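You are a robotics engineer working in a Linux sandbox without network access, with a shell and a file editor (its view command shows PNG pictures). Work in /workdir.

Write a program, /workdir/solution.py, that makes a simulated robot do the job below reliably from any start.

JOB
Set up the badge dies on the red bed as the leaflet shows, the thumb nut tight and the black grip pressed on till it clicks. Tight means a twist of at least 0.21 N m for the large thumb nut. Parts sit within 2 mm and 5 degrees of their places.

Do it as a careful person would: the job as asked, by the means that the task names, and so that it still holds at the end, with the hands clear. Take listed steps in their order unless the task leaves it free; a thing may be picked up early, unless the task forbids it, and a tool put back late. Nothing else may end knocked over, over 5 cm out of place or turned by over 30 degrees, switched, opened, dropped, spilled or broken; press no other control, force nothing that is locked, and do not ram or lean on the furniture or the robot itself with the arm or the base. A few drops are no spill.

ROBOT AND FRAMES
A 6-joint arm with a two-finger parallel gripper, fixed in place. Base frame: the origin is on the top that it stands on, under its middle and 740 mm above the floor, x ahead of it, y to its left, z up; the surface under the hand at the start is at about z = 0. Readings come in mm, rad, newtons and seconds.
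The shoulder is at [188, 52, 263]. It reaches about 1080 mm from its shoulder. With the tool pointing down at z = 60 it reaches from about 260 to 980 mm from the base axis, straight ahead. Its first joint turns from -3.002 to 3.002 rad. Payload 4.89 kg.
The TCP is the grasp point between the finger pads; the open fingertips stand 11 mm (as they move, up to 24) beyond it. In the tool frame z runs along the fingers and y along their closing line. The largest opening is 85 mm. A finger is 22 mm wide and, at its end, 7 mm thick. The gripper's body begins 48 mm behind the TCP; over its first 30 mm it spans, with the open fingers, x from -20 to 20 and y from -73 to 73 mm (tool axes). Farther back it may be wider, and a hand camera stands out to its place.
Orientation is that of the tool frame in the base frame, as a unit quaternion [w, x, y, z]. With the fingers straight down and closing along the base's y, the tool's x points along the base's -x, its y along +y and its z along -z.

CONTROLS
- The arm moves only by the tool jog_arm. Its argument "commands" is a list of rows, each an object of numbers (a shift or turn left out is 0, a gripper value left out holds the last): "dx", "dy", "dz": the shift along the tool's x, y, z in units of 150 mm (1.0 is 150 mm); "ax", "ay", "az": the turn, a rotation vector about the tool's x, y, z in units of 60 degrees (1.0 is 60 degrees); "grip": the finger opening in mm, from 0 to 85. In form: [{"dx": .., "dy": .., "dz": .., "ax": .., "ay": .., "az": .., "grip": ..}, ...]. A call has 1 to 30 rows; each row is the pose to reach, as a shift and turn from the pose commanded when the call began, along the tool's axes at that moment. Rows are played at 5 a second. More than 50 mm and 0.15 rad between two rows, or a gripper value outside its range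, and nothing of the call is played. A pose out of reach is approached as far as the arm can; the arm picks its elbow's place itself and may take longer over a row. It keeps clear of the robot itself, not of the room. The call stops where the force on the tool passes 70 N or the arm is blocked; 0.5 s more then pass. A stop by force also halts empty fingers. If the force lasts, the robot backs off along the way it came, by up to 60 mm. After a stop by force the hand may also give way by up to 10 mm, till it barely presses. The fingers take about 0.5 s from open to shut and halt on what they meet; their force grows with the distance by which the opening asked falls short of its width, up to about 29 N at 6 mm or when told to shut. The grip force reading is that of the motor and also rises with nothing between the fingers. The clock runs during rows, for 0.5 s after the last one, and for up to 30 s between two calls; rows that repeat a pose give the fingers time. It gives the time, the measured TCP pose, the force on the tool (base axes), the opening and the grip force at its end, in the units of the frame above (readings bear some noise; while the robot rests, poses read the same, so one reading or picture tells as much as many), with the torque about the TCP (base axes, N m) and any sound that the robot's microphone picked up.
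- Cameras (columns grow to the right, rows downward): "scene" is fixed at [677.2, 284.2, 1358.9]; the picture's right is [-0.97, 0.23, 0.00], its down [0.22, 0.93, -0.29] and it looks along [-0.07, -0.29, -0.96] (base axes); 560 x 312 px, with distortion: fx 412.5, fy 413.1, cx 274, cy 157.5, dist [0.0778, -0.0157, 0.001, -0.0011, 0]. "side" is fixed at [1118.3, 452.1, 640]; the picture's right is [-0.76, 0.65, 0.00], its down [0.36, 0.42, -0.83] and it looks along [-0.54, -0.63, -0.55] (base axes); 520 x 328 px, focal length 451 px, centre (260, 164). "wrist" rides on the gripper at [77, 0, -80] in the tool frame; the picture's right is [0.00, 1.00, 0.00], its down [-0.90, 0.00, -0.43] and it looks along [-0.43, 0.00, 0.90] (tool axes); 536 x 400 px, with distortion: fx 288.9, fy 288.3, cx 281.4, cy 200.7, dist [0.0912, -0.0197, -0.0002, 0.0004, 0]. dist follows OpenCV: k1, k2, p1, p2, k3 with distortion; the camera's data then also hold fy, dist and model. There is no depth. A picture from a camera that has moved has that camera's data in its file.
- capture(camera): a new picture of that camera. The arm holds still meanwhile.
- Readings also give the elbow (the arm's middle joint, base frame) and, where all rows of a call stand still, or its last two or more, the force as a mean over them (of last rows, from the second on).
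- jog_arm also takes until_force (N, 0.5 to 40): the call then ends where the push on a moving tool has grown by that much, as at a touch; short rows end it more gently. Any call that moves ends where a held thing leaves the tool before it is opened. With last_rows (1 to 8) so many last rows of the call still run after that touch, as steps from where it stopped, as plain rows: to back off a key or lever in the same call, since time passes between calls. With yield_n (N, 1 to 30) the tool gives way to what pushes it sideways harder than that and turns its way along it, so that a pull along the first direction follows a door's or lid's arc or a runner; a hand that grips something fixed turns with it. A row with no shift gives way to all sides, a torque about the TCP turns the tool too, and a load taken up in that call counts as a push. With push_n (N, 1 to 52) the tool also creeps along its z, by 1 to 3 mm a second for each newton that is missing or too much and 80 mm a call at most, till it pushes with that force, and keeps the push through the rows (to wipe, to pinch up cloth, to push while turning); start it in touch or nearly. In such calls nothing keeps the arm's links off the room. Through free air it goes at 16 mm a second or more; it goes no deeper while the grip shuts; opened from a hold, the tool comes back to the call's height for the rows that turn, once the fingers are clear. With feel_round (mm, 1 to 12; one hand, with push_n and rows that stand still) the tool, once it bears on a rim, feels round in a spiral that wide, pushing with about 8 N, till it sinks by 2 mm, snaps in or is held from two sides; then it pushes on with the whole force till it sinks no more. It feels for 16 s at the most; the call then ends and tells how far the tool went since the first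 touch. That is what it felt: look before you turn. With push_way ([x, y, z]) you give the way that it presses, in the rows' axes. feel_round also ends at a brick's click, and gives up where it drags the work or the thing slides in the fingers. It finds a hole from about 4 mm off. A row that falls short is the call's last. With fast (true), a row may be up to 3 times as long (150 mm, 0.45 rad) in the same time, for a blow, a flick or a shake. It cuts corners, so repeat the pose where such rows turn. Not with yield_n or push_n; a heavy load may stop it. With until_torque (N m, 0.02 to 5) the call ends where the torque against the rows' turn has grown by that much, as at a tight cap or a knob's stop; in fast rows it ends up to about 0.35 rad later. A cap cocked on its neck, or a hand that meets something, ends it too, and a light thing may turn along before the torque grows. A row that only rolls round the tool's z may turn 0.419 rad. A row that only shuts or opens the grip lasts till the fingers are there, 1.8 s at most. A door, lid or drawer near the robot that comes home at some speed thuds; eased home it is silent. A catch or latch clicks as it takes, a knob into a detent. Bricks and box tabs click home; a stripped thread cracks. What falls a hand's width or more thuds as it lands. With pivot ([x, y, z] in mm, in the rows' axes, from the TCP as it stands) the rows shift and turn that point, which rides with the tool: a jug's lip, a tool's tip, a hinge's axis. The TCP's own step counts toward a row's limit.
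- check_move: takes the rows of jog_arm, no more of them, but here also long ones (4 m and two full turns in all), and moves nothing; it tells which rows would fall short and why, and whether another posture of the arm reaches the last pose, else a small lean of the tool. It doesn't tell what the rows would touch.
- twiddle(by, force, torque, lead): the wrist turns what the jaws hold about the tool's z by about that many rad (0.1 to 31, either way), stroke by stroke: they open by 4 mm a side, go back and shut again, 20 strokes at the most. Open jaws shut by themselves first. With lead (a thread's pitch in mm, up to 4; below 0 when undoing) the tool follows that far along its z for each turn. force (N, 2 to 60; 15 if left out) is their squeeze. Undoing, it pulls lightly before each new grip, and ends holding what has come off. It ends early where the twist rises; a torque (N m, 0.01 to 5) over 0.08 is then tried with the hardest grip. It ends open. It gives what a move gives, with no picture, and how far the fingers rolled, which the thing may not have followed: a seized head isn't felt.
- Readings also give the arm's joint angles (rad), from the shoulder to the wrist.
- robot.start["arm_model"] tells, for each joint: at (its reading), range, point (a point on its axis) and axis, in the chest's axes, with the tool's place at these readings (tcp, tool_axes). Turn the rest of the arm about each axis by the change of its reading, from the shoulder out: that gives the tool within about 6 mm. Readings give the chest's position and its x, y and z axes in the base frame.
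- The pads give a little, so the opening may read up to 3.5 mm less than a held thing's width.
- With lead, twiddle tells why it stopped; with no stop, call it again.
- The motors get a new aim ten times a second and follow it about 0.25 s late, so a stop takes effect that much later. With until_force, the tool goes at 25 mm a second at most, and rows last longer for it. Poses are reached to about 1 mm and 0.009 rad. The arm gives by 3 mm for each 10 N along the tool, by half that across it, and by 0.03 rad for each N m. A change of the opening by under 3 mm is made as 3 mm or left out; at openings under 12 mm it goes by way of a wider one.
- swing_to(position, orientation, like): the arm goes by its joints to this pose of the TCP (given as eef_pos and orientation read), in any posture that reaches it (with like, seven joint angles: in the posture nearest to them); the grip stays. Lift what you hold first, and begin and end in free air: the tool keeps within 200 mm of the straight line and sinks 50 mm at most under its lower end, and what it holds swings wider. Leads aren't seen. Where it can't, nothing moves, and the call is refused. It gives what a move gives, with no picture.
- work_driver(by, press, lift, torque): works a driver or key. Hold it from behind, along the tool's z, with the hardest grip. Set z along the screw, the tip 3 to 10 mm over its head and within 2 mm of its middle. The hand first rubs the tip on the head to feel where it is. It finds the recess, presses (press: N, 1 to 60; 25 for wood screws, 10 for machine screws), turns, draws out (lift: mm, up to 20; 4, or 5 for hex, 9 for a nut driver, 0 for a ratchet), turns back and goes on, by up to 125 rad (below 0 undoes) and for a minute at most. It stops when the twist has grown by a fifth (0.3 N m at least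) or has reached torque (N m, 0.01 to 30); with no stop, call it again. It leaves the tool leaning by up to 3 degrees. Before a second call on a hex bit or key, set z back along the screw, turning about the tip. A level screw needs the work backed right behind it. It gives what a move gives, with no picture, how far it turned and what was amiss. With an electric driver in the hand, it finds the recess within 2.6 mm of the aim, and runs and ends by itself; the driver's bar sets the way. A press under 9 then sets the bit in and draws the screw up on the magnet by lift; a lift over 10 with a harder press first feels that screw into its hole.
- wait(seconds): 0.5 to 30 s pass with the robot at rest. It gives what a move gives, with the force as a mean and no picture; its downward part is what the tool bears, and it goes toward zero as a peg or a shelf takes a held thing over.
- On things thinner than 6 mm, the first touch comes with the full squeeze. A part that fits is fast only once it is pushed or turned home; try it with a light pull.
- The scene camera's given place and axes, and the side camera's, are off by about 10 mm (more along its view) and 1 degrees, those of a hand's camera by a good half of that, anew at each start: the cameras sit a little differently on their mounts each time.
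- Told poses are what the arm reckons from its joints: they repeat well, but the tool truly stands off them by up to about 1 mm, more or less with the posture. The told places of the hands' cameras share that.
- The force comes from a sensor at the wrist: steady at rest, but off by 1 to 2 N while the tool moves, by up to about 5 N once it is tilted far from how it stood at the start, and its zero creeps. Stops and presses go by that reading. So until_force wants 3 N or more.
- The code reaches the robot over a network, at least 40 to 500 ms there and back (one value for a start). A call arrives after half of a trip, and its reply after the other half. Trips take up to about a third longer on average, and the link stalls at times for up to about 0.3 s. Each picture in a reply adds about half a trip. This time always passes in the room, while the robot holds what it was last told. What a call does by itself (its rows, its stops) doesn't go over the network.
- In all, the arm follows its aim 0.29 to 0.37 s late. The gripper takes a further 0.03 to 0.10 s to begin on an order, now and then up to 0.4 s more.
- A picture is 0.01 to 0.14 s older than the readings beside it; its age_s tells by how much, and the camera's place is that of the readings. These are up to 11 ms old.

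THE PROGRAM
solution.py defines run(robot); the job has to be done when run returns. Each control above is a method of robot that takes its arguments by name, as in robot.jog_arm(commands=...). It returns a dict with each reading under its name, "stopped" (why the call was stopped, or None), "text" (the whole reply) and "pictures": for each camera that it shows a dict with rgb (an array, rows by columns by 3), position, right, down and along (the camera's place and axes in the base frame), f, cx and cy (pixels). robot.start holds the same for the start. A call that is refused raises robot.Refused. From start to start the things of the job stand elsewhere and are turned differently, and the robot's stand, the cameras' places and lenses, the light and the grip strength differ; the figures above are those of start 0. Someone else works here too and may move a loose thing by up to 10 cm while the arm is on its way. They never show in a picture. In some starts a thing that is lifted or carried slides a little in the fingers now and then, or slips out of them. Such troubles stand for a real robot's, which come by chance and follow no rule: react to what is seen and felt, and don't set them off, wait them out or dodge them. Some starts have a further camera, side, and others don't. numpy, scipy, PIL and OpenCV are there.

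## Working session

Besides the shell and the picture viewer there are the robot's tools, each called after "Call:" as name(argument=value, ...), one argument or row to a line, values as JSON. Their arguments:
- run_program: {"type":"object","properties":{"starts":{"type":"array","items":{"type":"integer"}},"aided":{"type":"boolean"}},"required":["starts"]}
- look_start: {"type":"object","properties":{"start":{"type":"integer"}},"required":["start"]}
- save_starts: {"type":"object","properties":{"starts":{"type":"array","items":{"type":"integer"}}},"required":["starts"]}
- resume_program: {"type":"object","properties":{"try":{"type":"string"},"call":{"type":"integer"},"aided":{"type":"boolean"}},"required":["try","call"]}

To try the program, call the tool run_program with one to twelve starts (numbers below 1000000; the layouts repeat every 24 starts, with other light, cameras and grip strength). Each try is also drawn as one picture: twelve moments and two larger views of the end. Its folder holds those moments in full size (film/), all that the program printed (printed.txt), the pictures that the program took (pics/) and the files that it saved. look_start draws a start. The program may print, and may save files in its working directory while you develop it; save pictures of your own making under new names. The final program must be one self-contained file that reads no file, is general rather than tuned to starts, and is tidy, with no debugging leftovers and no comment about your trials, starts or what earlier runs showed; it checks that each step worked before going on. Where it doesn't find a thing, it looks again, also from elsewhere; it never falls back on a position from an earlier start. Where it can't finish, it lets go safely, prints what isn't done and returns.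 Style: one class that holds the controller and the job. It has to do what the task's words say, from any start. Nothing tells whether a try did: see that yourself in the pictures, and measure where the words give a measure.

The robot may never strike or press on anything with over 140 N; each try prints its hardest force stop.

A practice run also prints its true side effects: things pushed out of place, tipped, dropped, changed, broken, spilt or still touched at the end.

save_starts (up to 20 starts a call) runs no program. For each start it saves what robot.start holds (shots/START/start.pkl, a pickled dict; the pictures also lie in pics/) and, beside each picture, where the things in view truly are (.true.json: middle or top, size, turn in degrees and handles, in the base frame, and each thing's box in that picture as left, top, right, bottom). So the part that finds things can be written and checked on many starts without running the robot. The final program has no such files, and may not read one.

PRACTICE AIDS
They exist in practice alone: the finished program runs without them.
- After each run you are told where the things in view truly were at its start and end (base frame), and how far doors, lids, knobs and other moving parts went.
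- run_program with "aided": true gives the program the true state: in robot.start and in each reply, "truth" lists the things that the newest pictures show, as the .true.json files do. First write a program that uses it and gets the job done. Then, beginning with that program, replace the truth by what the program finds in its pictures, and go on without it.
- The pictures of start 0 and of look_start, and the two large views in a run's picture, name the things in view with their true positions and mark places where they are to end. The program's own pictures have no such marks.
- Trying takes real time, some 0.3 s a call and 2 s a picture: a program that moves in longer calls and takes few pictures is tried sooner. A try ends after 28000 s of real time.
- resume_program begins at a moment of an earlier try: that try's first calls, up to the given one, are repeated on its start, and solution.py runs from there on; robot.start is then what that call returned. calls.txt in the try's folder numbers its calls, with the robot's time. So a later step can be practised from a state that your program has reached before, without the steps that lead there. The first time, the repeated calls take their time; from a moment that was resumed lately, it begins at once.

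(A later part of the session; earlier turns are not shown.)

```bash
cd /workdir/dev && cat p3_view.py
```

```text
def make_view(picture, mount=np.zeros(6)):
    """A picture with its camera's pose and lens, and its colours relative to the wooden top."""
    u, _, v = np.linalg.svd(np.column_stack([picture[k] for k in ("right", "down", "along")]))
    rgb = np.asarray(picture["rgb"], np.float32)
    view = Record(told=frame(picture["position"], u @ v), rgb=rgb,
                  focal=np.array([picture["f"], picture.get("fy", picture["f"])]),
                  centre=np.array([picture["cx"], picture["cy"]]),
                  dist=np.array(picture.get("dist", np.zeros(5)), float),
                  clear=np.ones(rgb.shape[:2], np.float32))
    logs = np.log(cv2.GaussianBlur(rgb, (0, 0), 0.6) + 8)
    tones = np.dstack([logs[..., 0] - logs[..., 1], logs[..., 2] - logs[..., 1], logs[..., 1]])
    red, blue, light = tones.transpose(2, 0, 1)
    wooden = (red > 0.05) & (red < 0.5) & (blue < -0.2) & (blue > -0.8) & (light > 4.2)
    wood = np.median(tones[wooden] if wooden.mean() > 0.02 else tones.reshape(-1, 3), axis=0)
    view.tones = tones - wood
    # Edges are sought in an image that plays down mere shadows on the wood and lifts dark places.
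    dimness = np.clip(cv2.GaussianBlur(view.tones[..., 2], (0, 0), 6), -1.5, 0)[..., None]
    relative = rgb / np.exp(wood[2] + 0.8 * dimness + np.float32([wood[0], 0, wood[1]]))
    view.ink = relative @ np.float32([[10, 70, -25], [10, -70, -25], [10, 0, 50]])
    remount(view, mount)
    return view


def remount(view, mount):
    """Corrects the told camera pose by a shift and a turn in the camera's own axes."""
    view.place = to_world(view.told, mount[:3])
    view.axes = view.told.axes @ rotation(mount[3:])


def project(view, points):
    """The pixels of points; those far outside the field of view come out off the picture."""
    local = to_local(view, points)
    depth = np.maximum(local[..., 2], 1e-3)
    x, y = np.clip(local[..., 0] / depth, -1.6, 1.6), np.clip(local[..., 1] / depth, -1.6, 1.6)
    k1, k2, p1, p2, k3 = view.dist
    r = x * x + y * y
    gain = 1 + r * (k1 + r * (k2 + r * k3))
    bent = [x * gain + 2 * p1 * x * y + p2 * (r + 2 * x * x),
            y * gain + 2 * p2 * x * y + p1 * (r + 2 * y * y)]
    return np.stack(bent, -1) * view.focal + view.centre


def sample(image, pixels, interpolation=cv2.INTER_LINEAR):
    """An image's values at a 2-D array of pixels, zero off the picture."""
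    pixels = pixels.astype(np.float32)
    return cv2.remap(image, pixels[..., 0], pixels[..., 1], interpolation)


def mask_hand(view, tool, gap):
    """Marks what the fingers and their links hide in a picture of the hand camera."""
    tip, half = fingertip(gap), gap / 2
    stations = [(11.5, half - 0.3, half + 8, tip + 0.5), (12.5, half - 0.3, half + 15, tip - 20),
                (14, half - 0.3, half + 24, tip - 39), (21, 0.6 * half, 75, -45)]
    for side in (-1, 1):
        for pair in zip(stations, stations[1:]):
            corners = [(sx * x, side * y, z) for x, inner, outer, z in pair
                       for sx in (-1, 1) for y in (inner, outer)]
            pixels = project(view, to_world(tool, corners))
            cv2.fillConvexPoly(view.clear, cv2.convexHull(np.int32(np.round(pixels))), 0)
    view.clear[:3] = view.clear[-3:] = view.clear[:, :3] = view.clear[:, -3:] = 0


def mask_solid(view, points):
    """Marks what a convex solid, given by points that fill it, hides in a picture."""
    ahead = points[to_local(view, points)[:, 2] > 5]
    if len(ahead) > 2:
        cv2.fillConvexPoly(view.clear, cv2.convexHull(np.int32(project(view, ahead))), 0)


def ramp(values, low, high):
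    """Rises from 0 at low to 1 at high, whichever of the two is greater."""
    return np.clip((values - low) / (high - low), 0, 1).astype(np.float32)


def colour_match(view, colour):
    """How well each pixel matches a named colour, from 0 to 1."""
    red, blue, light = view.tones.transpose(2, 0, 1)
    if colour == "red":
        return ramp(red + blue, 0.3, 0.55) * ramp(red, -0.05, 0.1)
    if colour == "blue":
        return ramp(blue, 0.5, 0.7) * ramp(red, -0.25, -0.4)
    if colour == "green":
        return ramp(red, -0.3, -0.5) * ramp(blue, 0.3, 0.1)
    if colour == "gold":
        glare = ramp(view.rgb[..., 1], 215, 240) * ramp(light, 0.3, 0.45) * ramp(blue, 0.35, 0.25)
        return np.maximum(ramp(blue, -0.15, -0.35) * ramp(red, -0.45, -0.3), glare)
    if colour == "black":
        dark = np.maximum(ramp(light, -0.3, -0.7) * ramp(blue, 0.05, 0.2),
                          ramp(light, -1.1, -1.4) * ramp(blue, -0.3, -0.15))
        return dark * ramp(abs(red + 0.1), 0.45, 0.3)
    neutral = ramp(blue, 0.1, 0.25) * ramp(red, 0.0, -0.1)
    if colour == "white":
        return neutral * ramp(light, -0.1, 0.15)
    if colour == "grey":
        return neutral * ramp(light, -1.1, -0.7) * ramp(red, -0.55, -0.4)
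    return ramp(abs(red), 0.2, 0.1) * ramp(abs(blue), 0.3, 0.18)


def grid_around(centre, reach, cell):
    """A level grid of points about a centre: rows along y, columns along x."""
    ticks = np.arange(-round(reach / cell), round(reach / cell) + 1) * cell
    x, y = np.meshgrid(ticks, ticks)
    return np.dstack([x, y, 0 * x]) + centre


def level_shifts(reach):
    return grid_around(np.zeros(3), reach, 0.6).reshape(-1, 3)


def seen_from_above(views, colour, grid):
    """The views' mean colour match on a grid, and where any of them sees the grid."""
    total, weight = 0.0, 0.0
    for view in views:
        pixels = project(view, grid)
        clear = sample(view.clear, pixels)
        total = total + clear * sample(colour_match(view, colour), pixels)
        weight = weight + clear
    return total / (weight + 1e-6), np.minimum(weight, 1)


def best_patch(image, grid, inside, around, angles, allowed=True):
    """Where a rectangle holds a colour and the rest of a larger one lacks it: (score, pose).

    The rectangles are given as (half length, least y, greatest y) in the pose's frame.
    """
    cell = grid[0, 1, 0] - grid[0, 0, 0]
    spots = grid_around(np.zeros(3), np.hypot(around[0], np.abs(around[1:]).max()) + cell, cell)
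    best = (-1.0, None)
    for angle in angles:
        x, y, _ = (spots @ turned(angle)).transpose(2, 0, 1)
        inner, outer = (ramp(np.minimum(half - abs(x), np.minimum(y - low, high - y)),
                             -cell / 2, cell / 2) for half, low, high in (inside, around))
        kernel = inner / inner.sum() - (outer - inner) / (outer - inner).sum()
        scores = cv2.filter2D(image, -1, kernel, borderType=cv2.BORDER_CONSTANT) * allowed
        index = np.unravel_index(scores.argmax(), scores.shape)
        if scores[index] > best[0]:
            best = (float(scores[index]), frame(grid[index], turned(angle)))
    return best


def edge_profiles(view, image, points, tangents, reach):
    """An image's slope across a projected outline, at offsets of up to reach pixels."""
    pixels = project(view, points)
    along = unit(project(view, points + 0.3 * tangents) - pixels)
    normals = np.column_stack([-along[:, 1], along[:, 0]])
    offsets = np.arange(-reach - 0.75, reach + 0.76, 0.25)
    lines = pixels[:, None] + offsets[None, :, None] * normals[:, None]
    values = sum(sample(image, lines + k * along[:, None], cv2.INTER_CUBIC) for k in (-0.8, 0, 0.8))
    values = values.reshape(*lines.shape[:2], -1) / 3
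    clear = sample(view.clear, lines)[:, 2:-2] > 0.99
    return Record(pixels=pixels, normals=normals, offsets=offsets[2:-2], clear=clear,
                  slopes=(values[:, 4:] - values[:, :-4]) * clear[..., None])


def nearest_edges(profiles, strength, reach):
    """The strongest nearby peak of each profile: its pixel and its strength."""
    peaks = np.zeros_like(strength)
    middle = strength[:, 1:-1]
    peaks[:, 1:-1] = middle * ((middle >= strength[:, 2:]) & (middle >= strength[:, :-2])
                               & profiles.clear[:, 2:] & profiles.clear[:, :-2])
    index = (peaks * np.exp(-0.5 * (profiles.offsets / reach) ** 2)).argmax(1)
    rows, index = np.arange(len(index)), np.clip(index, 1, strength.shape[1] - 2)
    before, at, after = (strength[rows, index + k] for k in (-1, 0, 1))
    fine = np.clip(0.5 * (after - before) / (2 * at - before - after + 1e-6), -1, 1)
    offsets = profiles.offsets[index] + 0.25 * fine
    return profiles.pixels + offsets[:, None] * profiles.normals, peaks[rows, index]


def rectangle_edges(length, width, z, skip=0.0):
    """Points and outward normals along a rectangle, without the middle of its short sides."""
    long = np.arange(-length / 2 + 5, length / 2 - 4, 4.0)
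    short = np.linspace(-width / 2 + 4, width / 2 - 4, 25)
    short = short[abs(short) >= skip]
    points, normals = [], []
    for side in (-1, 1):
        points += [(x, side * width / 2, z) for x in long]
        points += [(side * length / 2, y, z) for y in short]
        normals += [(0, side, 0)] * len(long) + [(side, 0, 0)] * len(short)
    return np.array(points, float), np.array(normals, float)


def bed_outline(view, middle):
    """The bed's rounded top edges as a camera sees them, and which of them face away from it."""
    points, normals = rectangle_edges(BED_LENGTH - 2 * BED_FILLET, BED_WIDTH - 2 * BED_FILLET,
                                      BED_TOP - BED_FILLET, skip=15)
    points, normals = to_world(middle, points), normals @ middle.axes.T
    tangents, rays = np.cross(UP, normals), points - view.place
    grazing = unit(np.cross(rays, tangents))
    return points + BED_FILLET * grazing, tangents, (rays * normals).sum(1) > 0


def fit_bed_and_mount(views, middle):
    """Fits the bed's pose and the hand camera's offset on its mount to several views at once."""
    def apply(values):
        for view in views:
            remount(view, values[:6])
        return frame(level(values[6:8]), turned(values[8]))

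    def misses(values):
        bed = apply(values)
        parts = [((project(view, bed_outline(view, bed)[0][used]) - pixels) * normals).sum(1)
                 for view, (used, pixels, normals) in zip(views, edges)]
        return np.concatenate(parts + [values[:6] / [8, 8, 8, 0.02, 0.02, 0.02]])

    values = np.r_[np.zeros(6), middle.place[:2], heading(middle)]
    for reach in (36, 20, 8, 4, 2):
        bed, edges = apply(values), []
        for view in views:
            points, tangents, far = bed_outline(view, bed)
            image = (view.rgb @ np.float32([1, -1.5, 0.4]) if reach < 10
                     else 80 * colour_match(view, "red"))
            profiles = edge_profiles(view, image, points, tangents, reach)
            pixels, strength = nearest_edges(profiles, -profiles.slopes[..., 0], reach)
            used = far & (strength > 6)
            edges.append((used, pixels[used], profiles.normals[used]))
        fit = least_squares(misses, values, loss="cauchy", f_scale=reach / 5, x_scale="jac",
                            max_nfev=20)
        values = fit.x
    agreeing = np.count_nonzero(abs(fit.fun) < 0.6) / len(views)
    return apply(values), values[:6], agreeing



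def part_outline(view, part, pose):
    """Points and tangents, in a part's frame, of those of its edges that a camera can see."""
    def rim(x, y, z, radius):
        outward = circle(1.0, 0.0, int(16 + 2 * radius))
        return radius * outward + (x, y, z), np.cross(UP, outward)

    from_above = to_local(pose, view.place)[2] > part.height / 2
    if part is PLATE:
        points, normals = rectangle_edges(PLATE_LENGTH, PLATE_WIDTH, PLATE_TOP * from_above)
        pieces = [(points, np.cross(UP, normals))]
        pieces += [rim(x, y, PLATE_TOP * from_above, radius) for x, y, radius in PLATE_HOLES]
    else:
        pieces = [rim(0, 0, z, radius) for radius, z in (part.rims if from_above else part.under)]
        if part.hull:
            points, tangents = map(np.vstack, zip(*[rim(0, 0, z, r) for r, z in part.hull]))
            pixels = np.float32(project(view, to_world(pose, points)))
            outer = cv2.convexHull(pixels, returnPoints=False)[:, 0]
            pieces.append((points[outer], tangents[outer]))
    return tuple(map(np.vstack, zip(*pieces)))


def best_shift(view, part, pose, shifts):
    """The shift of a pose that puts most of a part's outline on edges: (score, pose)."""
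    points, tangents = part_outline(view, part, pose)
    pixels = project(view, to_world(pose, points))
    along = unit(project(view, to_world(pose, points + 0.3 * tangents)) - pixels)
    across = np.column_stack([-along[:, 1], along[:, 0]])
    pixels = project(view, to_world(pose, points)[None] + shifts[:, None])
    steps = np.linalg.norm(sample(view.ink, pixels + across) - sample(view.ink, pixels - across), axis=2)
    clear = sample(view.clear, pixels + 2 * across) * sample(view.clear, pixels - 2 * across)
    scores = (clear * steps / (steps + 12) + 0.3 * (1 - clear)).mean(1)
    return float(scores.max()), frame(pose.place + shifts[scores.argmax()], pose.axes)


def fit_part(views, part, pose, freedom, reaches=(3, 2, 1.5)):
    """Fits a part's edges to the views: its pose, and the share of its edges that were found.

    The freedom tells how far the pose may shift and turn in its own axes.
    """
    freedom = np.array(freedom, float) * [1, 1, 1, 1, 1, part is PLATE]
    free, middle = freedom > 0, UP * part.height / 2

    def moved(values):
        change = np.zeros(6)
        change[free] = values * freedom[free]
        axes = pose.axes @ rotation(change[3:])
        return frame(to_world(pose, middle + change[:3]) - axes @ middle, axes)

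    def misses(values):
        trial = moved(values)
        return np.concatenate([((project(view, to_world(trial, points)) - pixels) * normals).sum(1)
                               for view, points, pixels, normals in edges] + [0.5 * values])

    values = np.zeros(free.sum())
    for reach in reaches:
        trial, edges, expected = moved(values), [], 0
        for view in views:
            points, tangents = part_outline(view, part, trial)
            profiles = edge_profiles(view, view.ink, to_world(trial, points),
                                     tangents @ trial.axes.T, reach)
            pixels, strength = nearest_edges(profiles, np.linalg.norm(profiles.slopes, axis=2), reach)
            used = strength > 2.5
            expected += np.count_nonzero(profiles.clear.all(1))
            edges.append((view, points[used], pixels[used], profiles.normals[used]))
        fit = least_squares(misses, values, loss="cauchy", f_scale=reach / 3, max_nfev=15)
        values = fit.x
    found = np.count_nonzero(abs(fit.fun[:-len(values)]) < 0.8)
    return moved(values), found / max(expected, 20)


def spot_round_part(view, part, grid):
    """A score for each grid point: a round part's colour is there, and not around it."""
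    inner, outer, height = part.face
    cell, match = grid[0, 1, 0] - grid[0, 0, 0], colour_match(view, part.colour)
    top, foot = (project(view, grid + UP * z) for z in (height, 0.0))
    clear, on_face = sample(view.clear, top), sample(match, top)
    column = np.minimum(on_face, sample(match, foot))
    if part.height > 20:
        column = np.minimum(column, sample(match, project(view, grid + UP * part.height)))
    radii = np.linalg.norm(grid_around(np.zeros(3), part.radius + 12, cell), axis=2)

    def mean_within(image, low, high):
        kernel = ramp(np.minimum(radii - low + cell * (low == 0), high - radii), -cell / 2, cell / 2)
        seen, total = (cv2.filter2D(layer, -1, kernel / kernel.sum(), borderType=cv2.BORDER_CONSTANT)
                       for layer in (clear, clear * image))
        return total / (seen + 1e-3), seen

    inside, seen = mean_within(on_face, inner, outer)
    around, _ = mean_within(column, part.radius + 1.5, part.radius + 8)
    hollow = mean_within(column, 0, inner - 2)[0] if inner else 0
    return (inside - 1.5 * around - 0.3 * hollow) * ramp(seen, 0.5, 0.9)


def ground_in_view(view):
    """A grid on the table that covers the nearer part of a picture."""
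    height = view.place[2]
    ahead = level(view.axes[:, 2]) * min(height / max(-view.axes[2, 2], 0.3), 400)
    return grid_around(level(view.place) + ahead, min(1.15 * height, 450), np.clip(height / 190, 1, 2))


def round_candidates(view, part, grid, allowed):
    """The likeliest places of a round part in a view, as (score, part, pose)."""
    scores, found = spot_round_part(view, part, grid) * allowed, []
    for _ in range(3):
        index = np.unravel_index(scores.argmax(), scores.shape)
        if scores[index] < 0.35:
            break
        _, pose = best_shift(view, part, frame(grid[index]), level_shifts(7))
        pose, share = fit_part([view], part, pose, SLIDE)
        found.append((float(scores[index] * share), part, pose))
        scores = scores * (np.linalg.norm(grid - grid[index], axis=2) > 1.2 * part.radius)
    return found


def plate_patch(image, grid, allowed):
    """Where an image on a grid has a patch of the plate's shape: (score, pose)."""
    half = np.array([PLATE_LENGTH, -PLATE_WIDTH, PLATE_WIDTH]) / 2
    return best_patch(image, grid, half, half + [12, -12, 12], np.radians(np.arange(0, 180, 3)),
                      allowed)


def plate_candidates(views, grid, allowed):
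    """The likeliest place of the plate in the views, as (score, part, pose)."""
    grid = grid[::2, ::2] + UP * PLATE_TOP
    grey, seen = seen_from_above(views, "grey", grid)
    score, pose = plate_patch(grey + 0.35 * (1 - seen), grid, allowed[::2, ::2])
    if score < 0.45:
        return []
    pose, _ = fit_part(views, PLATE, frame(level(pose.place), pose.axes), SLIDE, (10, 5, 3))
    view = max(views, key=lambda view: sample(view.clear, project(
        view, to_world(pose, lattice(PLATE_LENGTH, PLATE_WIDTH, 0))[None])).sum())
    shifts = np.arange(-40, 40, 0.5)[:, None] * pose.axes[:, 0]
    _, pose = max((best_shift(view, PLATE, frame(pose.place, pose.axes @ turned(turn)), shifts)
                   for turn in (0, np.pi)), key=lambda option: option[0])
    pose, share = fit_part(views, PLATE, pose, SLIDE)
    return [(1.0 + score * share, PLATE, pose)] if share > 0.45 else []


def without_overlaps(candidates, least):
    """The best candidate for each part, no two of them in one place."""
    chosen = {}
    for score, part, pose in sorted(candidates, key=lambda candidate: -candidate[0]):
        free = all(distance_across(footprint(other, place), pose.place) > 0.6 * part.radius
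                   for _, other, place in chosen.values())
        if score > least and part.name not in chosen and free:
            chosen[part.name] = (score, part, pose)
    return list(chosen.values())


def evidence_of(view, part, others):
    """For each pixel: 1 where it shows a part's colour, -1 where it shows the table or the bed."""
    match = colour_match(view, part.colour)
    backdrop = np.maximum(colour_match(view, "wood"), colour_match(view, "red"))
    evidence = (match - (1 - match) * (0.3 + 0.7 * backdrop)) * view.clear
    for other, pose in others:
        if other.colour in LOOKALIKES[part.colour]:
            hidden = Record(**{**vars(view), "clear": np.ones_like(view.clear)})
            mask_solid(hidden, body_of(other, pose))
            evidence = np.where(cv2.erode(hidden.clear, np.ones((5, 5))) > 0, evidence,
                                np.minimum(evidence, 0))
    return np.float32(evidence)


def spot_fallen(views, evidence, part, grid, allowed):
    """Where on a grid the views agree best on a patch of a part's colour: (score, its middle)."""
    span = np.linalg.norm(grid_around(np.zeros(3), 2 * part.radius, 3), axis=2)
    inner, outer = span <= part.radius, (span > 1.4 * part.radius) & (span <= 2 * part.radius)
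    kernel, found = np.float32(inner / inner.sum() - 1.2 * outer / outer.sum()), []
    for height in (10, 22, 34, 46, 58):
        raised = grid + UP * height
        layers = [sample(np.maximum(image, 0), project(view, raised))
                  for view, image in zip(views, evidence)]
        if part is PLATE:
            found.append(plate_patch(np.mean(layers, axis=0), raised, allowed))
            continue
        patches = [cv2.filter2D(layer, -1, kernel) for layer in layers]
        scores = (np.mean(patches, axis=0) - 0.3 * np.std(patches, axis=0)) * allowed
        found.append((float(scores.max()), frame(raised.reshape(-1, 3)[scores.argmax()])))
    return max(found, key=lambda option: option[0])


def fit_fallen(views, evidence, part, middle):
    """The pose, at any lean, whose silhouettes cover a part's colour best: (score, pose)."""
    pieces = pieces_of(part)
    bores = [circle(part.bore, z) for z in (0, part.height)] if part.bore > 10 else []
    points = np.vstack(pieces + bores) - middle_of(part, frame(np.zeros(3)))
    ends = np.cumsum([len(piece) for piece in pieces + bores])[:-1]

    def rated(place, axes):
        world, total, area = points @ axes.T + place, 0.0, 0.0
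        for view, image in zip(views, evidence):
            pixels = np.clip(project(view, world), 0, np.array(image.shape[::-1]) - 1)
            low, high = np.int32(pixels.min(0)), np.int32(pixels.max(0)) + 1
            window = image[low[1]:high[1], low[0]:high[0]]
            shapes = [cv2.fillConvexPoly(np.zeros(window.shape, np.uint8), cv2.convexHull(group), 1, 8, 4)
                      for group in np.split(np.int32((pixels - low) * 16), ends)]
            shape = shapes[0] | shapes[len(pieces) - 1]
            if bores:
                shape &= ~(shapes[-1] & shapes[-2])
            scale = (np.linalg.norm(middle.place - view.place) / view.focal[0]) ** 2
            total, area = total + scale * window[shape > 0].sum(), area + scale * shape.sum()
        sunk = max(0.0, -1 - world[:, 2].min())
        return Record(value=total - 0.03 * sunk * area, share=total / (area + 1), place=place, axes=axes)

    def climb(best, shift, turn):
        for _ in range(8):
            start = best
            for step in np.vstack([np.eye(3), -np.eye(3)]):
                best = max(best, rated(best.place + shift * step, best.axes), key=lambda r: r.value)
                if turn and (part is PLATE or not step[2]):
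                    trial = rated(best.place, best.axes @ rotation(turn * step))
                    best = max(best, trial, key=lambda r: r.value)
            if best is start:
                break
        return best

    if part is PLATE:
        starts = [middle.axes @ rotation([roll, pitch, 0]) for roll in (-1.0, -0.5, 0, 0.5, 1.0)
                  for pitch in (-0.2, 0, 0.2)]
    else:
        starts = [turned(azimuth) @ rotation([0, lean, 0])
                  for lean in np.radians(np.arange(0, 91 if part.reversible else 181, 30))
                  for azimuth in np.linspace(0, 2 * np.pi, int(2 + 11.5 * np.sin(lean)))[:-1]]
    trials = [rated(middle.place, axes) for axes in starts]
    for keep, shift, turn in ((60, 4, 0), (16, 2, 0.2), (6, 1, 0.1), (3, 0.5, 0.04)):
        trials = [climb(trial, shift, turn * (0.3 if part is PLATE else 1))
                  for trial in sorted(trials, key=lambda r: -r.value)[:keep]]
    best = max(trials, key=lambda r: r.value)
    return best.share, frame(best.place - middle_of(part, frame(np.zeros(3), best.axes)), best.axes)


def fit_any_way_round(views, part, pose):
    """Refines a rough pose by the edges, which also tell which way round the part lies."""
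    axes = {PLATE.name: np.eye(3), NUT.name: np.eye(3)[:1]}.get(part.name, [])
    fits = [fit_part(views, part, start, ANY_WAY, (8, 5, 3, 2, 1.5))
            for start in [pose] + [turned_over(part, pose, axis) for axis in axes]]
    best, share = max(fits, key=lambda fit: fit[1])
    log('   ways', [(round(np.degrees(lean_of(p))), round(s, 2)) for p, s in fits])  #D
    pose = best if share > 0.45 else pose
    return turned_over(part, pose) if part.reversible and pose.axes[2, 2] < 0 else pose
```

```bash
cd /workdir/dev && cat p4_motion.py
```

```text
class BadgeDieSetter:
    """The arm's controller and the job."""

    def __init__(self, robot):
        self.robot = robot
        self.shoulder = (np.array(robot.start["chest position"], float)
                         + robot.start["arm_model"]["point"][0])
        self.mount = np.zeros(6)
        self.bed = None
        self.leaflet = None
        self.overview = []
        self.work_yaw = 0.0
        self.loose = {}
        self.fitted = {}
        self.held = None
        self.fallen = {}
        self.moved_aside = set()
        self.clicked = False
        self.note(robot.start)
        self.adopt_measured_pose()

    # Readings and plain moves

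    def note(self, reply):
        w, x, y, z = reply["orientation"]
        self.tool = frame(reply["eef_pos"], Rotation.from_quat([x, y, z, w]).as_matrix())
        self.gap = reply["finger_gap"]
        self.reply = reply
        self.clicked |= any(sound in str(reply.get("heard")) for sound in ("snap", "click"))
        return reply

    def adopt_measured_pose(self):
        """Takes the measured pose as the commanded one, after a call that ended on its own."""
        self.aim = frame(self.tool.place, self.tool.axes)
        joints, axes = self.reply["joint angles"], self.tool.axes
        rough = np.pi + joints[0] - joints[-1]
        yaw = rough + wrapped(np.arctan2(axes[0, 1], -axes[1, 1]) - rough)
        self.pose = tool_pose(self.tool.place, yaw, float(np.arctan2(-axes[2, 0], -axes[2, 2])))

    def rows(self, poses, grip=None):
        rows = []
        for pose in poses:
            shift = to_local(self.aim, pose.place) / 150
            turn = rotation_vector(self.aim.axes.T @ pose.axes) / np.radians(60)
            rows.append(dict(zip(("dx", "dy", "dz", "ax", "ay", "az"),
                                 map(float, np.r_[shift, turn]))))
            if grip is not None:
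                rows[-1]["grip"] = float(grip)
        return rows

    def follow(self, poses, grip=None, **options):
        """Runs through tool poses; tells whether a touch that was asked for ended the move."""
        for first in range(0, len(poses), 22):
            chunk = poses[first:first + 22]
            reply = self.note(self.robot.jog_arm(commands=self.rows(chunk, grip), **options))
            goal = chunk[-1]
            miss = self.tool.place - goal.place
            if reply["stopped"] or np.linalg.norm(miss) > 10:
                self.adopt_measured_pose()
                if "as much as was asked" in (reply["stopped"] or ""):
                    return True
                raise InterruptedError(reply["stopped"] or "the arm fell short")
            # The arm lands within a step of the commanded pose, so only the mean miss is drift.
            drift = rotation(0.3 * rotation_vector(self.tool.axes @ goal.axes.T))
            self.aim, self.pose = frame(goal.place + 0.3 * miss, drift @ goal.axes), goal
        return False

    def move(self, pose, step=30.0, grip=None, **options):
        return self.follow(in_steps(self.pose, pose, step) + [pose], grip, **options)

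    def settle(self, pose, tolerance=0.55):
        """Repeats the approach to a pose till the measured one agrees with it."""
        for _ in range(4):
            slant = np.linalg.norm(rotation_vector(self.tool.axes @ pose.axes.T))
            miss = self.tool.place - pose.place
            if np.hypot(*miss[:2]) < tolerance and abs(miss[2]) < 1.0 and slant < 0.011:
                return
            self.move(pose)

    def push(self, force, **options):
        """Pushes along the fingers with a steady force, then eases off."""
        self.note(self.robot.jog_arm(commands=[{}] * 7, push_n=force, **options))
        log('   push', force, options, self.tool.place, self.reply['contact_force'], self.reply['stopped'], self.reply.get('felt'))  #D
        self.note(self.robot.jog_arm(commands=[{}] * 7, push_n=2))
        self.adopt_measured_pose()

    def set_grip(self, gap):
        self.note(self.robot.jog_arm(commands=[{"grip": float(gap)}]))

    # Planning

    def posture(self, pose):
        """The arm's span, its last joint's angle and spheres on its links at a tool pose."""
        wrist = pose.place - HAND * pose.axes[:, 2] - self.shoulder
        bearing = (np.arctan2(wrist[1], wrist[0])
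                   - np.arcsin(min(WRIST_OFFSET / np.hypot(*wrist[:2]), 1)))
        left = turned(bearing)[:, 1]
        knuckle = wrist - WRIST_LINK * unit(np.cross(pose.axes[:, 2], left)) - WRIST_OFFSET * left
        span = np.linalg.norm(knuckle)
        along = np.clip((span ** 2 + UPPER_ARM ** 2 - FOREARM ** 2) / (2 * span), 0, UPPER_ARM)
        elbow = (along * knuckle + np.sqrt(UPPER_ARM ** 2 - along ** 2)
                 * np.cross(knuckle, left)) / span
        centres = [elbow + (knuckle - elbow) * share for share in np.linspace(0, 1, 7)]
        centres += [knuckle + WRIST_OFFSET * left * share for share in (-0.1, 0.5, 1)] + [wrist]
        rough = np.pi + bearing - pose.yaw
        roll = rough + wrapped(np.arctan2(left @ pose.axes[:, 0], left @ pose.axes[:, 1]) - rough)
        ahead = turned(bearing)[:, 0]
        return Record(span=span * np.sign(knuckle @ ahead), roll=roll, lean=-elbow @ ahead,
                      centres=np.array(centres) + self.shoulder, radius=50.0)

    def facing(self, place, yaw, tilt=0.0):
        """A tool pose, its yaw shifted by whole turns into the last joint's range."""
        roll = self.posture(tool_pose(place, yaw, tilt)).roll
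        return tool_pose(place, yaw + roll - wrapped(roll), tilt)

    def room(self, pose, gap):
        """The least margin that a pose leaves to the leaflet, the stand and the arm's limits."""
        arm = self.posture(pose)
        limit = min(arm.span - SPAN_LIMITS[0], SPAN_LIMITS[1] - arm.span,
                    300 * (ROLL_LIMIT - abs(arm.roll)), BACK_LEAN_LIMIT - arm.lean)
        if limit < 0:
            return limit - 100
        hand = hand_spheres(gap)
        centres = np.vstack([to_world(pose, hand[:, :3]), arm.centres])
        radii = np.r_[hand[:, 3], np.full(len(arm.centres), arm.radius)]
        if self.held:
            body = body_of(self.held.part, absolute(pose, self.held.seat))
            centres, radii = np.vstack([centres, body]), np.r_[radii, np.zeros(len(body))]
        distances = [distance_to_block(block(frame(STAND_MIDDLE), *STAND_SIZE), centres),
                     np.linalg.norm((centres - POST_PLACE)[:, :2], axis=1) - POST_RADIUS]
        if self.leaflet is not None:
            distances.append(distance_to_leaflet(self.leaflet, centres))
        return float((np.min(distances, axis=0) - radii).min())

    def bed_middle(self):
        return frame(to_world(self.bed, [BED_MIDDLE, 0, 0]), self.bed.axes)

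    def assembly(self):
        """A block around all that stands on the bed."""
        if self.fitted:
            return block(self.bed_middle(), PLATE_LENGTH + 6, 48, ASSEMBLY_TOP)
        return block(self.bed, 60, 30, STUD_TOP[2])

    def known_parts(self, without):
        places = {**self.fallen, **self.loose, **self.fitted}
        return [(part, places[part.name]) for part in PARTS if part is not without and part.name in places]

    def obstacles(self, without):
        """Blocks for the table, the bed and all parts but one."""
        middle = self.bed_middle()
        blocks = [block(middle, BED_LENGTH, BED_WIDTH, BED_TOP), block(middle, BED_LENGTH + 44, 24, 12.0),
                  block(self.bed, 0, 0, STUD_TOP[2], 4.0)]
        for part, pose in self.known_parts(without):
            if part is PLATE:
                blocks.append(block(pose, PLATE_LENGTH, PLATE_WIDTH, pose.place[2] + PLATE_TOP))
                blocks += [block(frame(to_world(pose, [x, 0, 0])), 0, 0, pose.place[2] + part.height, 5.0)
                           for x in PLATE_PEGS]
            else:
                blocks.append(footprint(part, pose))
        return blocks

    def clearance(self, pose, gap, obstacles):
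        """How far the hand and the arm keep from low obstacles."""
        hand, arm = hand_spheres(gap), self.posture(pose)
        centres = np.vstack([to_world(pose, hand[:, :3]), arm.centres])
        radii = np.r_[hand[:, 3], np.full(len(arm.centres), arm.radius)]
        over_table = np.where(radii > 20, centres[:, 2], np.inf)
        return float((np.min([distance_to_block(o, centres) for o in obstacles] + [over_table], axis=0) - radii).min())

    def depth_under(self, pose, gap):
        """How far the hand, or what it holds, reaches under the TCP."""
        hand = hand_spheres(gap)
        lowest = (to_world(pose, hand[:, :3])[:, 2] - hand[:, 3]).min()
        if self.held:
            lowest = min(lowest, body_of(self.held.part, absolute(pose, self.held.seat))[:, 2].min())
        return pose.place[2] - lowest

    def least_height(self, pose, gap):
        """How high the TCP has to travel at a spot: a held part goes low, except over the bed."""
        if self.leaflet is None:
            return LEAFLET_HEIGHT + 45
        floor = ASSEMBLY_TOP + 15
        if self.held:
            body = body_of(self.held.part, absolute(pose, self.held.seat))
            near = distance_across(self.assembly(), body).min() - 60 * abs(np.sin(pose.tilt))
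            floor = np.interp(near, [16, 32], [self.assembly().top + 10, CARRY_HEIGHT])
        return floor + self.depth_under(pose, gap)

    def route(self, goal, via, floor, gap):
        """Tool poses to a goal: straight up, across at a height that clears all, straight down."""
        corners = np.array([self.pose.place] + via + [goal.place])[:, :2]
        lengths = np.r_[0, np.cumsum(np.linalg.norm(np.diff(corners, axis=0), axis=1) + 1e-6)]
        count = int(np.ceil(max(lengths[-1] / (16 if self.held else 36), 1,
                                np.hypot(goal.yaw - self.pose.yaw, goal.tilt - self.pose.tilt)
                                / 0.135)))
        across = []
        for share in np.linspace(0, 1, count + 1):
            pose = between(self.pose, goal, share)
            pose.place[:2] = [np.interp(share * lengths[-1], lengths, c) for c in corners.T]
            pose.place[2] = max(pose.place[2], floor, self.least_height(pose, gap))
            across.append(pose)
        poses = [self.pose]
        for pose in [across[0]] + across + [across[-1], goal]:
            poses += in_steps(poses[-1], pose, 25 if self.held else 44)
        return poses[1:] + [goal]

    def travel(self, goal, grip=None, liked=()):
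        """Goes to a pose by the first route that keeps well clear, or else by the clearest."""
        gap = self.gap if grip is None else max(grip, self.gap)
        detours = [list(liked), []]
        if self.bed is not None:
            feet = [to_world(self.bed, [np.clip(to_local(self.bed, pose.place)[0], -150, 300), 0, 0])
                    for pose in (self.pose, goal)]
            detours += [feet[:1], feet[1:], feet, [self.bed.place]]
        halfway = (self.pose.place + goal.place) / 2
        detours += [[halfway + out * unit(level(halfway - self.shoulder))] for out in (80, 180, -80)]
        ends = min(self.room(self.pose, gap), self.room(goal, gap))
        best = (-np.inf, None)
        for floor, via in itertools.product((0.0, SURVEY_HEIGHT), detours):
            if floor and best[0] >= min(8, ends - 1):
                break
            poses = self.route(goal, via, floor, gap)
            room = min(self.room(pose, gap) for pose in poses)
            if room > best[0]:
                best = (room, poses)
            if room >= min(25, ends - 1):
                break
        if best[0] < min(15, ends - 1): log('   ROUTE', round(best[0]), round(ends), self.pose.place.round(), goal.place.round())  #D
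        if best[0] < min(0, self.room(self.pose, gap) - 1):
            raise InterruptedError("there is no clear way for the arm")
        self.follow(best[1], grip)

    def viewpoint(self, target, height, slant, yaws):
        """The handiest pose that puts the camera at a height, or higher, seeing a point aslant."""
        for rise in (0, 50, 100, 170, 250):
            options = []
            for tilt, yaw, extra in itertools.product((0, -0.25, 0.25, 0.5), yaws, (0, 0.25, 0.5)):
                if not -0.06 < slant + extra - tilt < 0.6:
                    continue
                back = (height + rise - target[2]) * np.tan(slant + extra)
                camera = level(target, height + rise) + back * turned(yaw)[:, 0]
                pose = self.facing(camera - tool_pose(UP, yaw, tilt).axes @ CAMERA_PLACE, yaw, tilt)
                room = self.room(pose, 85)
                cost = (max(0, 35 - room) / 5 + 4 * extra + 2 * abs(tilt)
                        + 0.5 * abs(wrapped(yaw - yaws[0])) + 0.1 * abs(pose.yaw - self.pose.yaw))
                if room > 8:
                    options.append((cost, pose))
            if options:
                return min(options, key=lambda option: option[0])[1]
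        raise InterruptedError("there is no clear place to look from")

    # Looking

    def look(self, camera="wrist"):
        return self.view_of(self.robot.capture(camera=camera), camera)

    def view_of(self, reply, camera):
        if camera != "wrist":
            return make_view(reply["pictures"][camera])
        view = make_view(reply["pictures"][camera], self.mount)
        view.tool = self.tool
        mask_hand(view, self.tool, self.gap)
        return view

    def look_at(self, target, height, slant, yaws):
        self.travel(self.viewpoint(target, height, slant, yaws))
        return self.look()

    def tour(self, stations):
        """Yields a picture for each station (target, height, slant, yaws) that can be reached."""
        for station in stations:
            try:
                view = self.look_at(*station)
            except InterruptedError as stop:
                log('   SKIPPED', stop, station[0])  #D
                continue
            view.target = station[0]
            yield view

    def high_over(self, spot, turn=0.0, height=SURVEY_HEIGHT + 80):
        """A station that looks nearly straight down on a spot."""
        return level(spot), height, 0.15, self.all_yaws(self.toward_base(spot) + turn)

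    def all_yaws(self, first):
        return first + np.radians([0, 30, -30, 60, -60, 90, -90, 120, -120, 150, -150, 180])

    def toward_base(self, point):
        """The yaw that puts the camera between the robot and a point."""
        return float(np.arctan2(*(self.shoulder - point)[1::-1]))

    def spot_bed(self, views, centre, reach, cell):
        grid = grid_around(level(centre, BED_TOP), reach, cell)
        red, _ = seen_from_above(views, "red", grid)
        white, _ = seen_from_above(views, "white", grid)
        half = np.array([BED_LENGTH, -BED_WIDTH, BED_WIDTH]) / 2
        score, pose = best_patch(red, grid, half, half + [25, -25, 25],
                                 np.radians(np.arange(0, 180, 4)),
                                 1 - 0.8 * cv2.blur(white, (int(200 / cell),) * 2))
        return frame(level(pose.place), pose.axes) if score > 0.3 else None

    def find_bed(self):
        """Finds the bed roughly, in the fixed cameras or else by sweeping the hand's over the table."""
        self.travel(shifted(self.pose, UP * max(0, SURVEY_HEIGHT - self.pose.place[2])), grip=85)
        start = self.robot.start
        views = [self.view_of(start, name) for name in ("scene", "side") if name in start["pictures"]]
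        hints = [self.spot_bed([view], self.shoulder, 1000, 6) for view in views]
        bearing = self.toward_base(self.pose.place) + np.pi
        spots = [hint.place for hint in hints if hint is not None]
        spots += [level(self.shoulder) + 550 * turned(bearing + turn)[:, 0] for turn in (0, 0.7, -0.7)]
        for view in self.tour(map(self.high_over, spots)):
            middle = self.spot_bed([view], view.target, 350, 3)
            if middle is not None:
                return middle
        raise RuntimeError("the red bed was not found")

    def find_leaflet(self, views, middle):
        """Finds the leaflet by its foot, where white paper meets the wooden top."""
        grid = grid_around(middle.place, 480, 3)
        paper, _ = seen_from_above(views, "white", grid)
        half, local, found = LEAFLET_WIDTH / 2, to_local(middle, grid), []
        for side in (1, -1):
            angles = heading(middle) + np.radians(np.arange(-30, 31, 1.5) + (0 if side > 0 else 180))
            found.append(best_patch(paper, grid, (half, 0, 15), (half + 60, -15, 15), angles,
                                    side * local[..., 1] > 70))
        score, foot = max(found, key=lambda option: option[0])
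        if score < 0.3:
            raise RuntimeError("the leaflet was not found")
        self.leaflet = frame(level(to_world(foot, [0, -5, 0])), foot.axes)

    def survey(self, middle):
        """Three overlapping pictures of the table along the bed, from above the leaflet's height."""
        spots = [to_world(middle, [along, 0, 0]) for along in (-290, 0, 290)]
        spots.sort(key=lambda spot: apart(spot, self.shoulder))
        return list(self.tour(map(self.high_over, spots)))

    def calibrate(self, middle):
        """Circles the bed to find its exact pose and how the hand camera sits on its mount."""
        views, home = [], self.toward_base(middle.place)
        home += wrapped(2 * (heading(middle) - home)) / 2
        rounds = ([(-2.3, 160, 0.3), (-1.2, 240, 0.4), (0, 160, 0.45), (1.2, 160, 0.25),
                   (2.3, 230, 0.3)], [(1.7, 200, 0.3), (0.6, 230, 0.2), (-0.6, 170, 0.3)])
        for stations in rounds:
            views += self.tour((level(middle.place, BED_TOP), height + BED_TOP, slant,
                                home + turn + np.array([0, 0.25, -0.25, 0.5, -0.5]))
                               for turn, height, slant in stations)
            fitted, self.mount, agreeing = fit_bed_and_mount(views, middle)
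            if agreeing > 35:
                break
        else:
            raise RuntimeError("the bed's outline could not be measured")
        ends = [fitted.axes, fitted.axes @ turned(np.pi)]
        beds = [frame(fitted.place - BED_MIDDLE * axes[:, 0], axes) for axes in ends]
        tips = np.array([[STUD_TOP, PIN_TOP]])
        self.bed = min(beds, key=lambda bed: sum(
            sample(view.tones[..., 0], project(view, to_world(bed, tips))).sum() for view in views))
        return views

    def get_bearings(self):
        """Finds the bed, the leaflet and the parts, and calibrates the hand camera."""
        middle = self.find_bed()
        overview = self.survey(middle)
        self.find_leaflet(overview, middle)
        close = self.calibrate(middle)
        for view in overview:
            remount(view, self.mount)
        self.find_leaflet(overview + close, middle)
        self.take_stock(overview)
        self.overview = overview + close
        along = [self.facing(level(self.bed.place, 80), heading(self.bed) + turn) for turn in (0, np.pi)]
        self.work_yaw = min(along, key=lambda pose: abs(self.posture(pose).roll)).yaw
```

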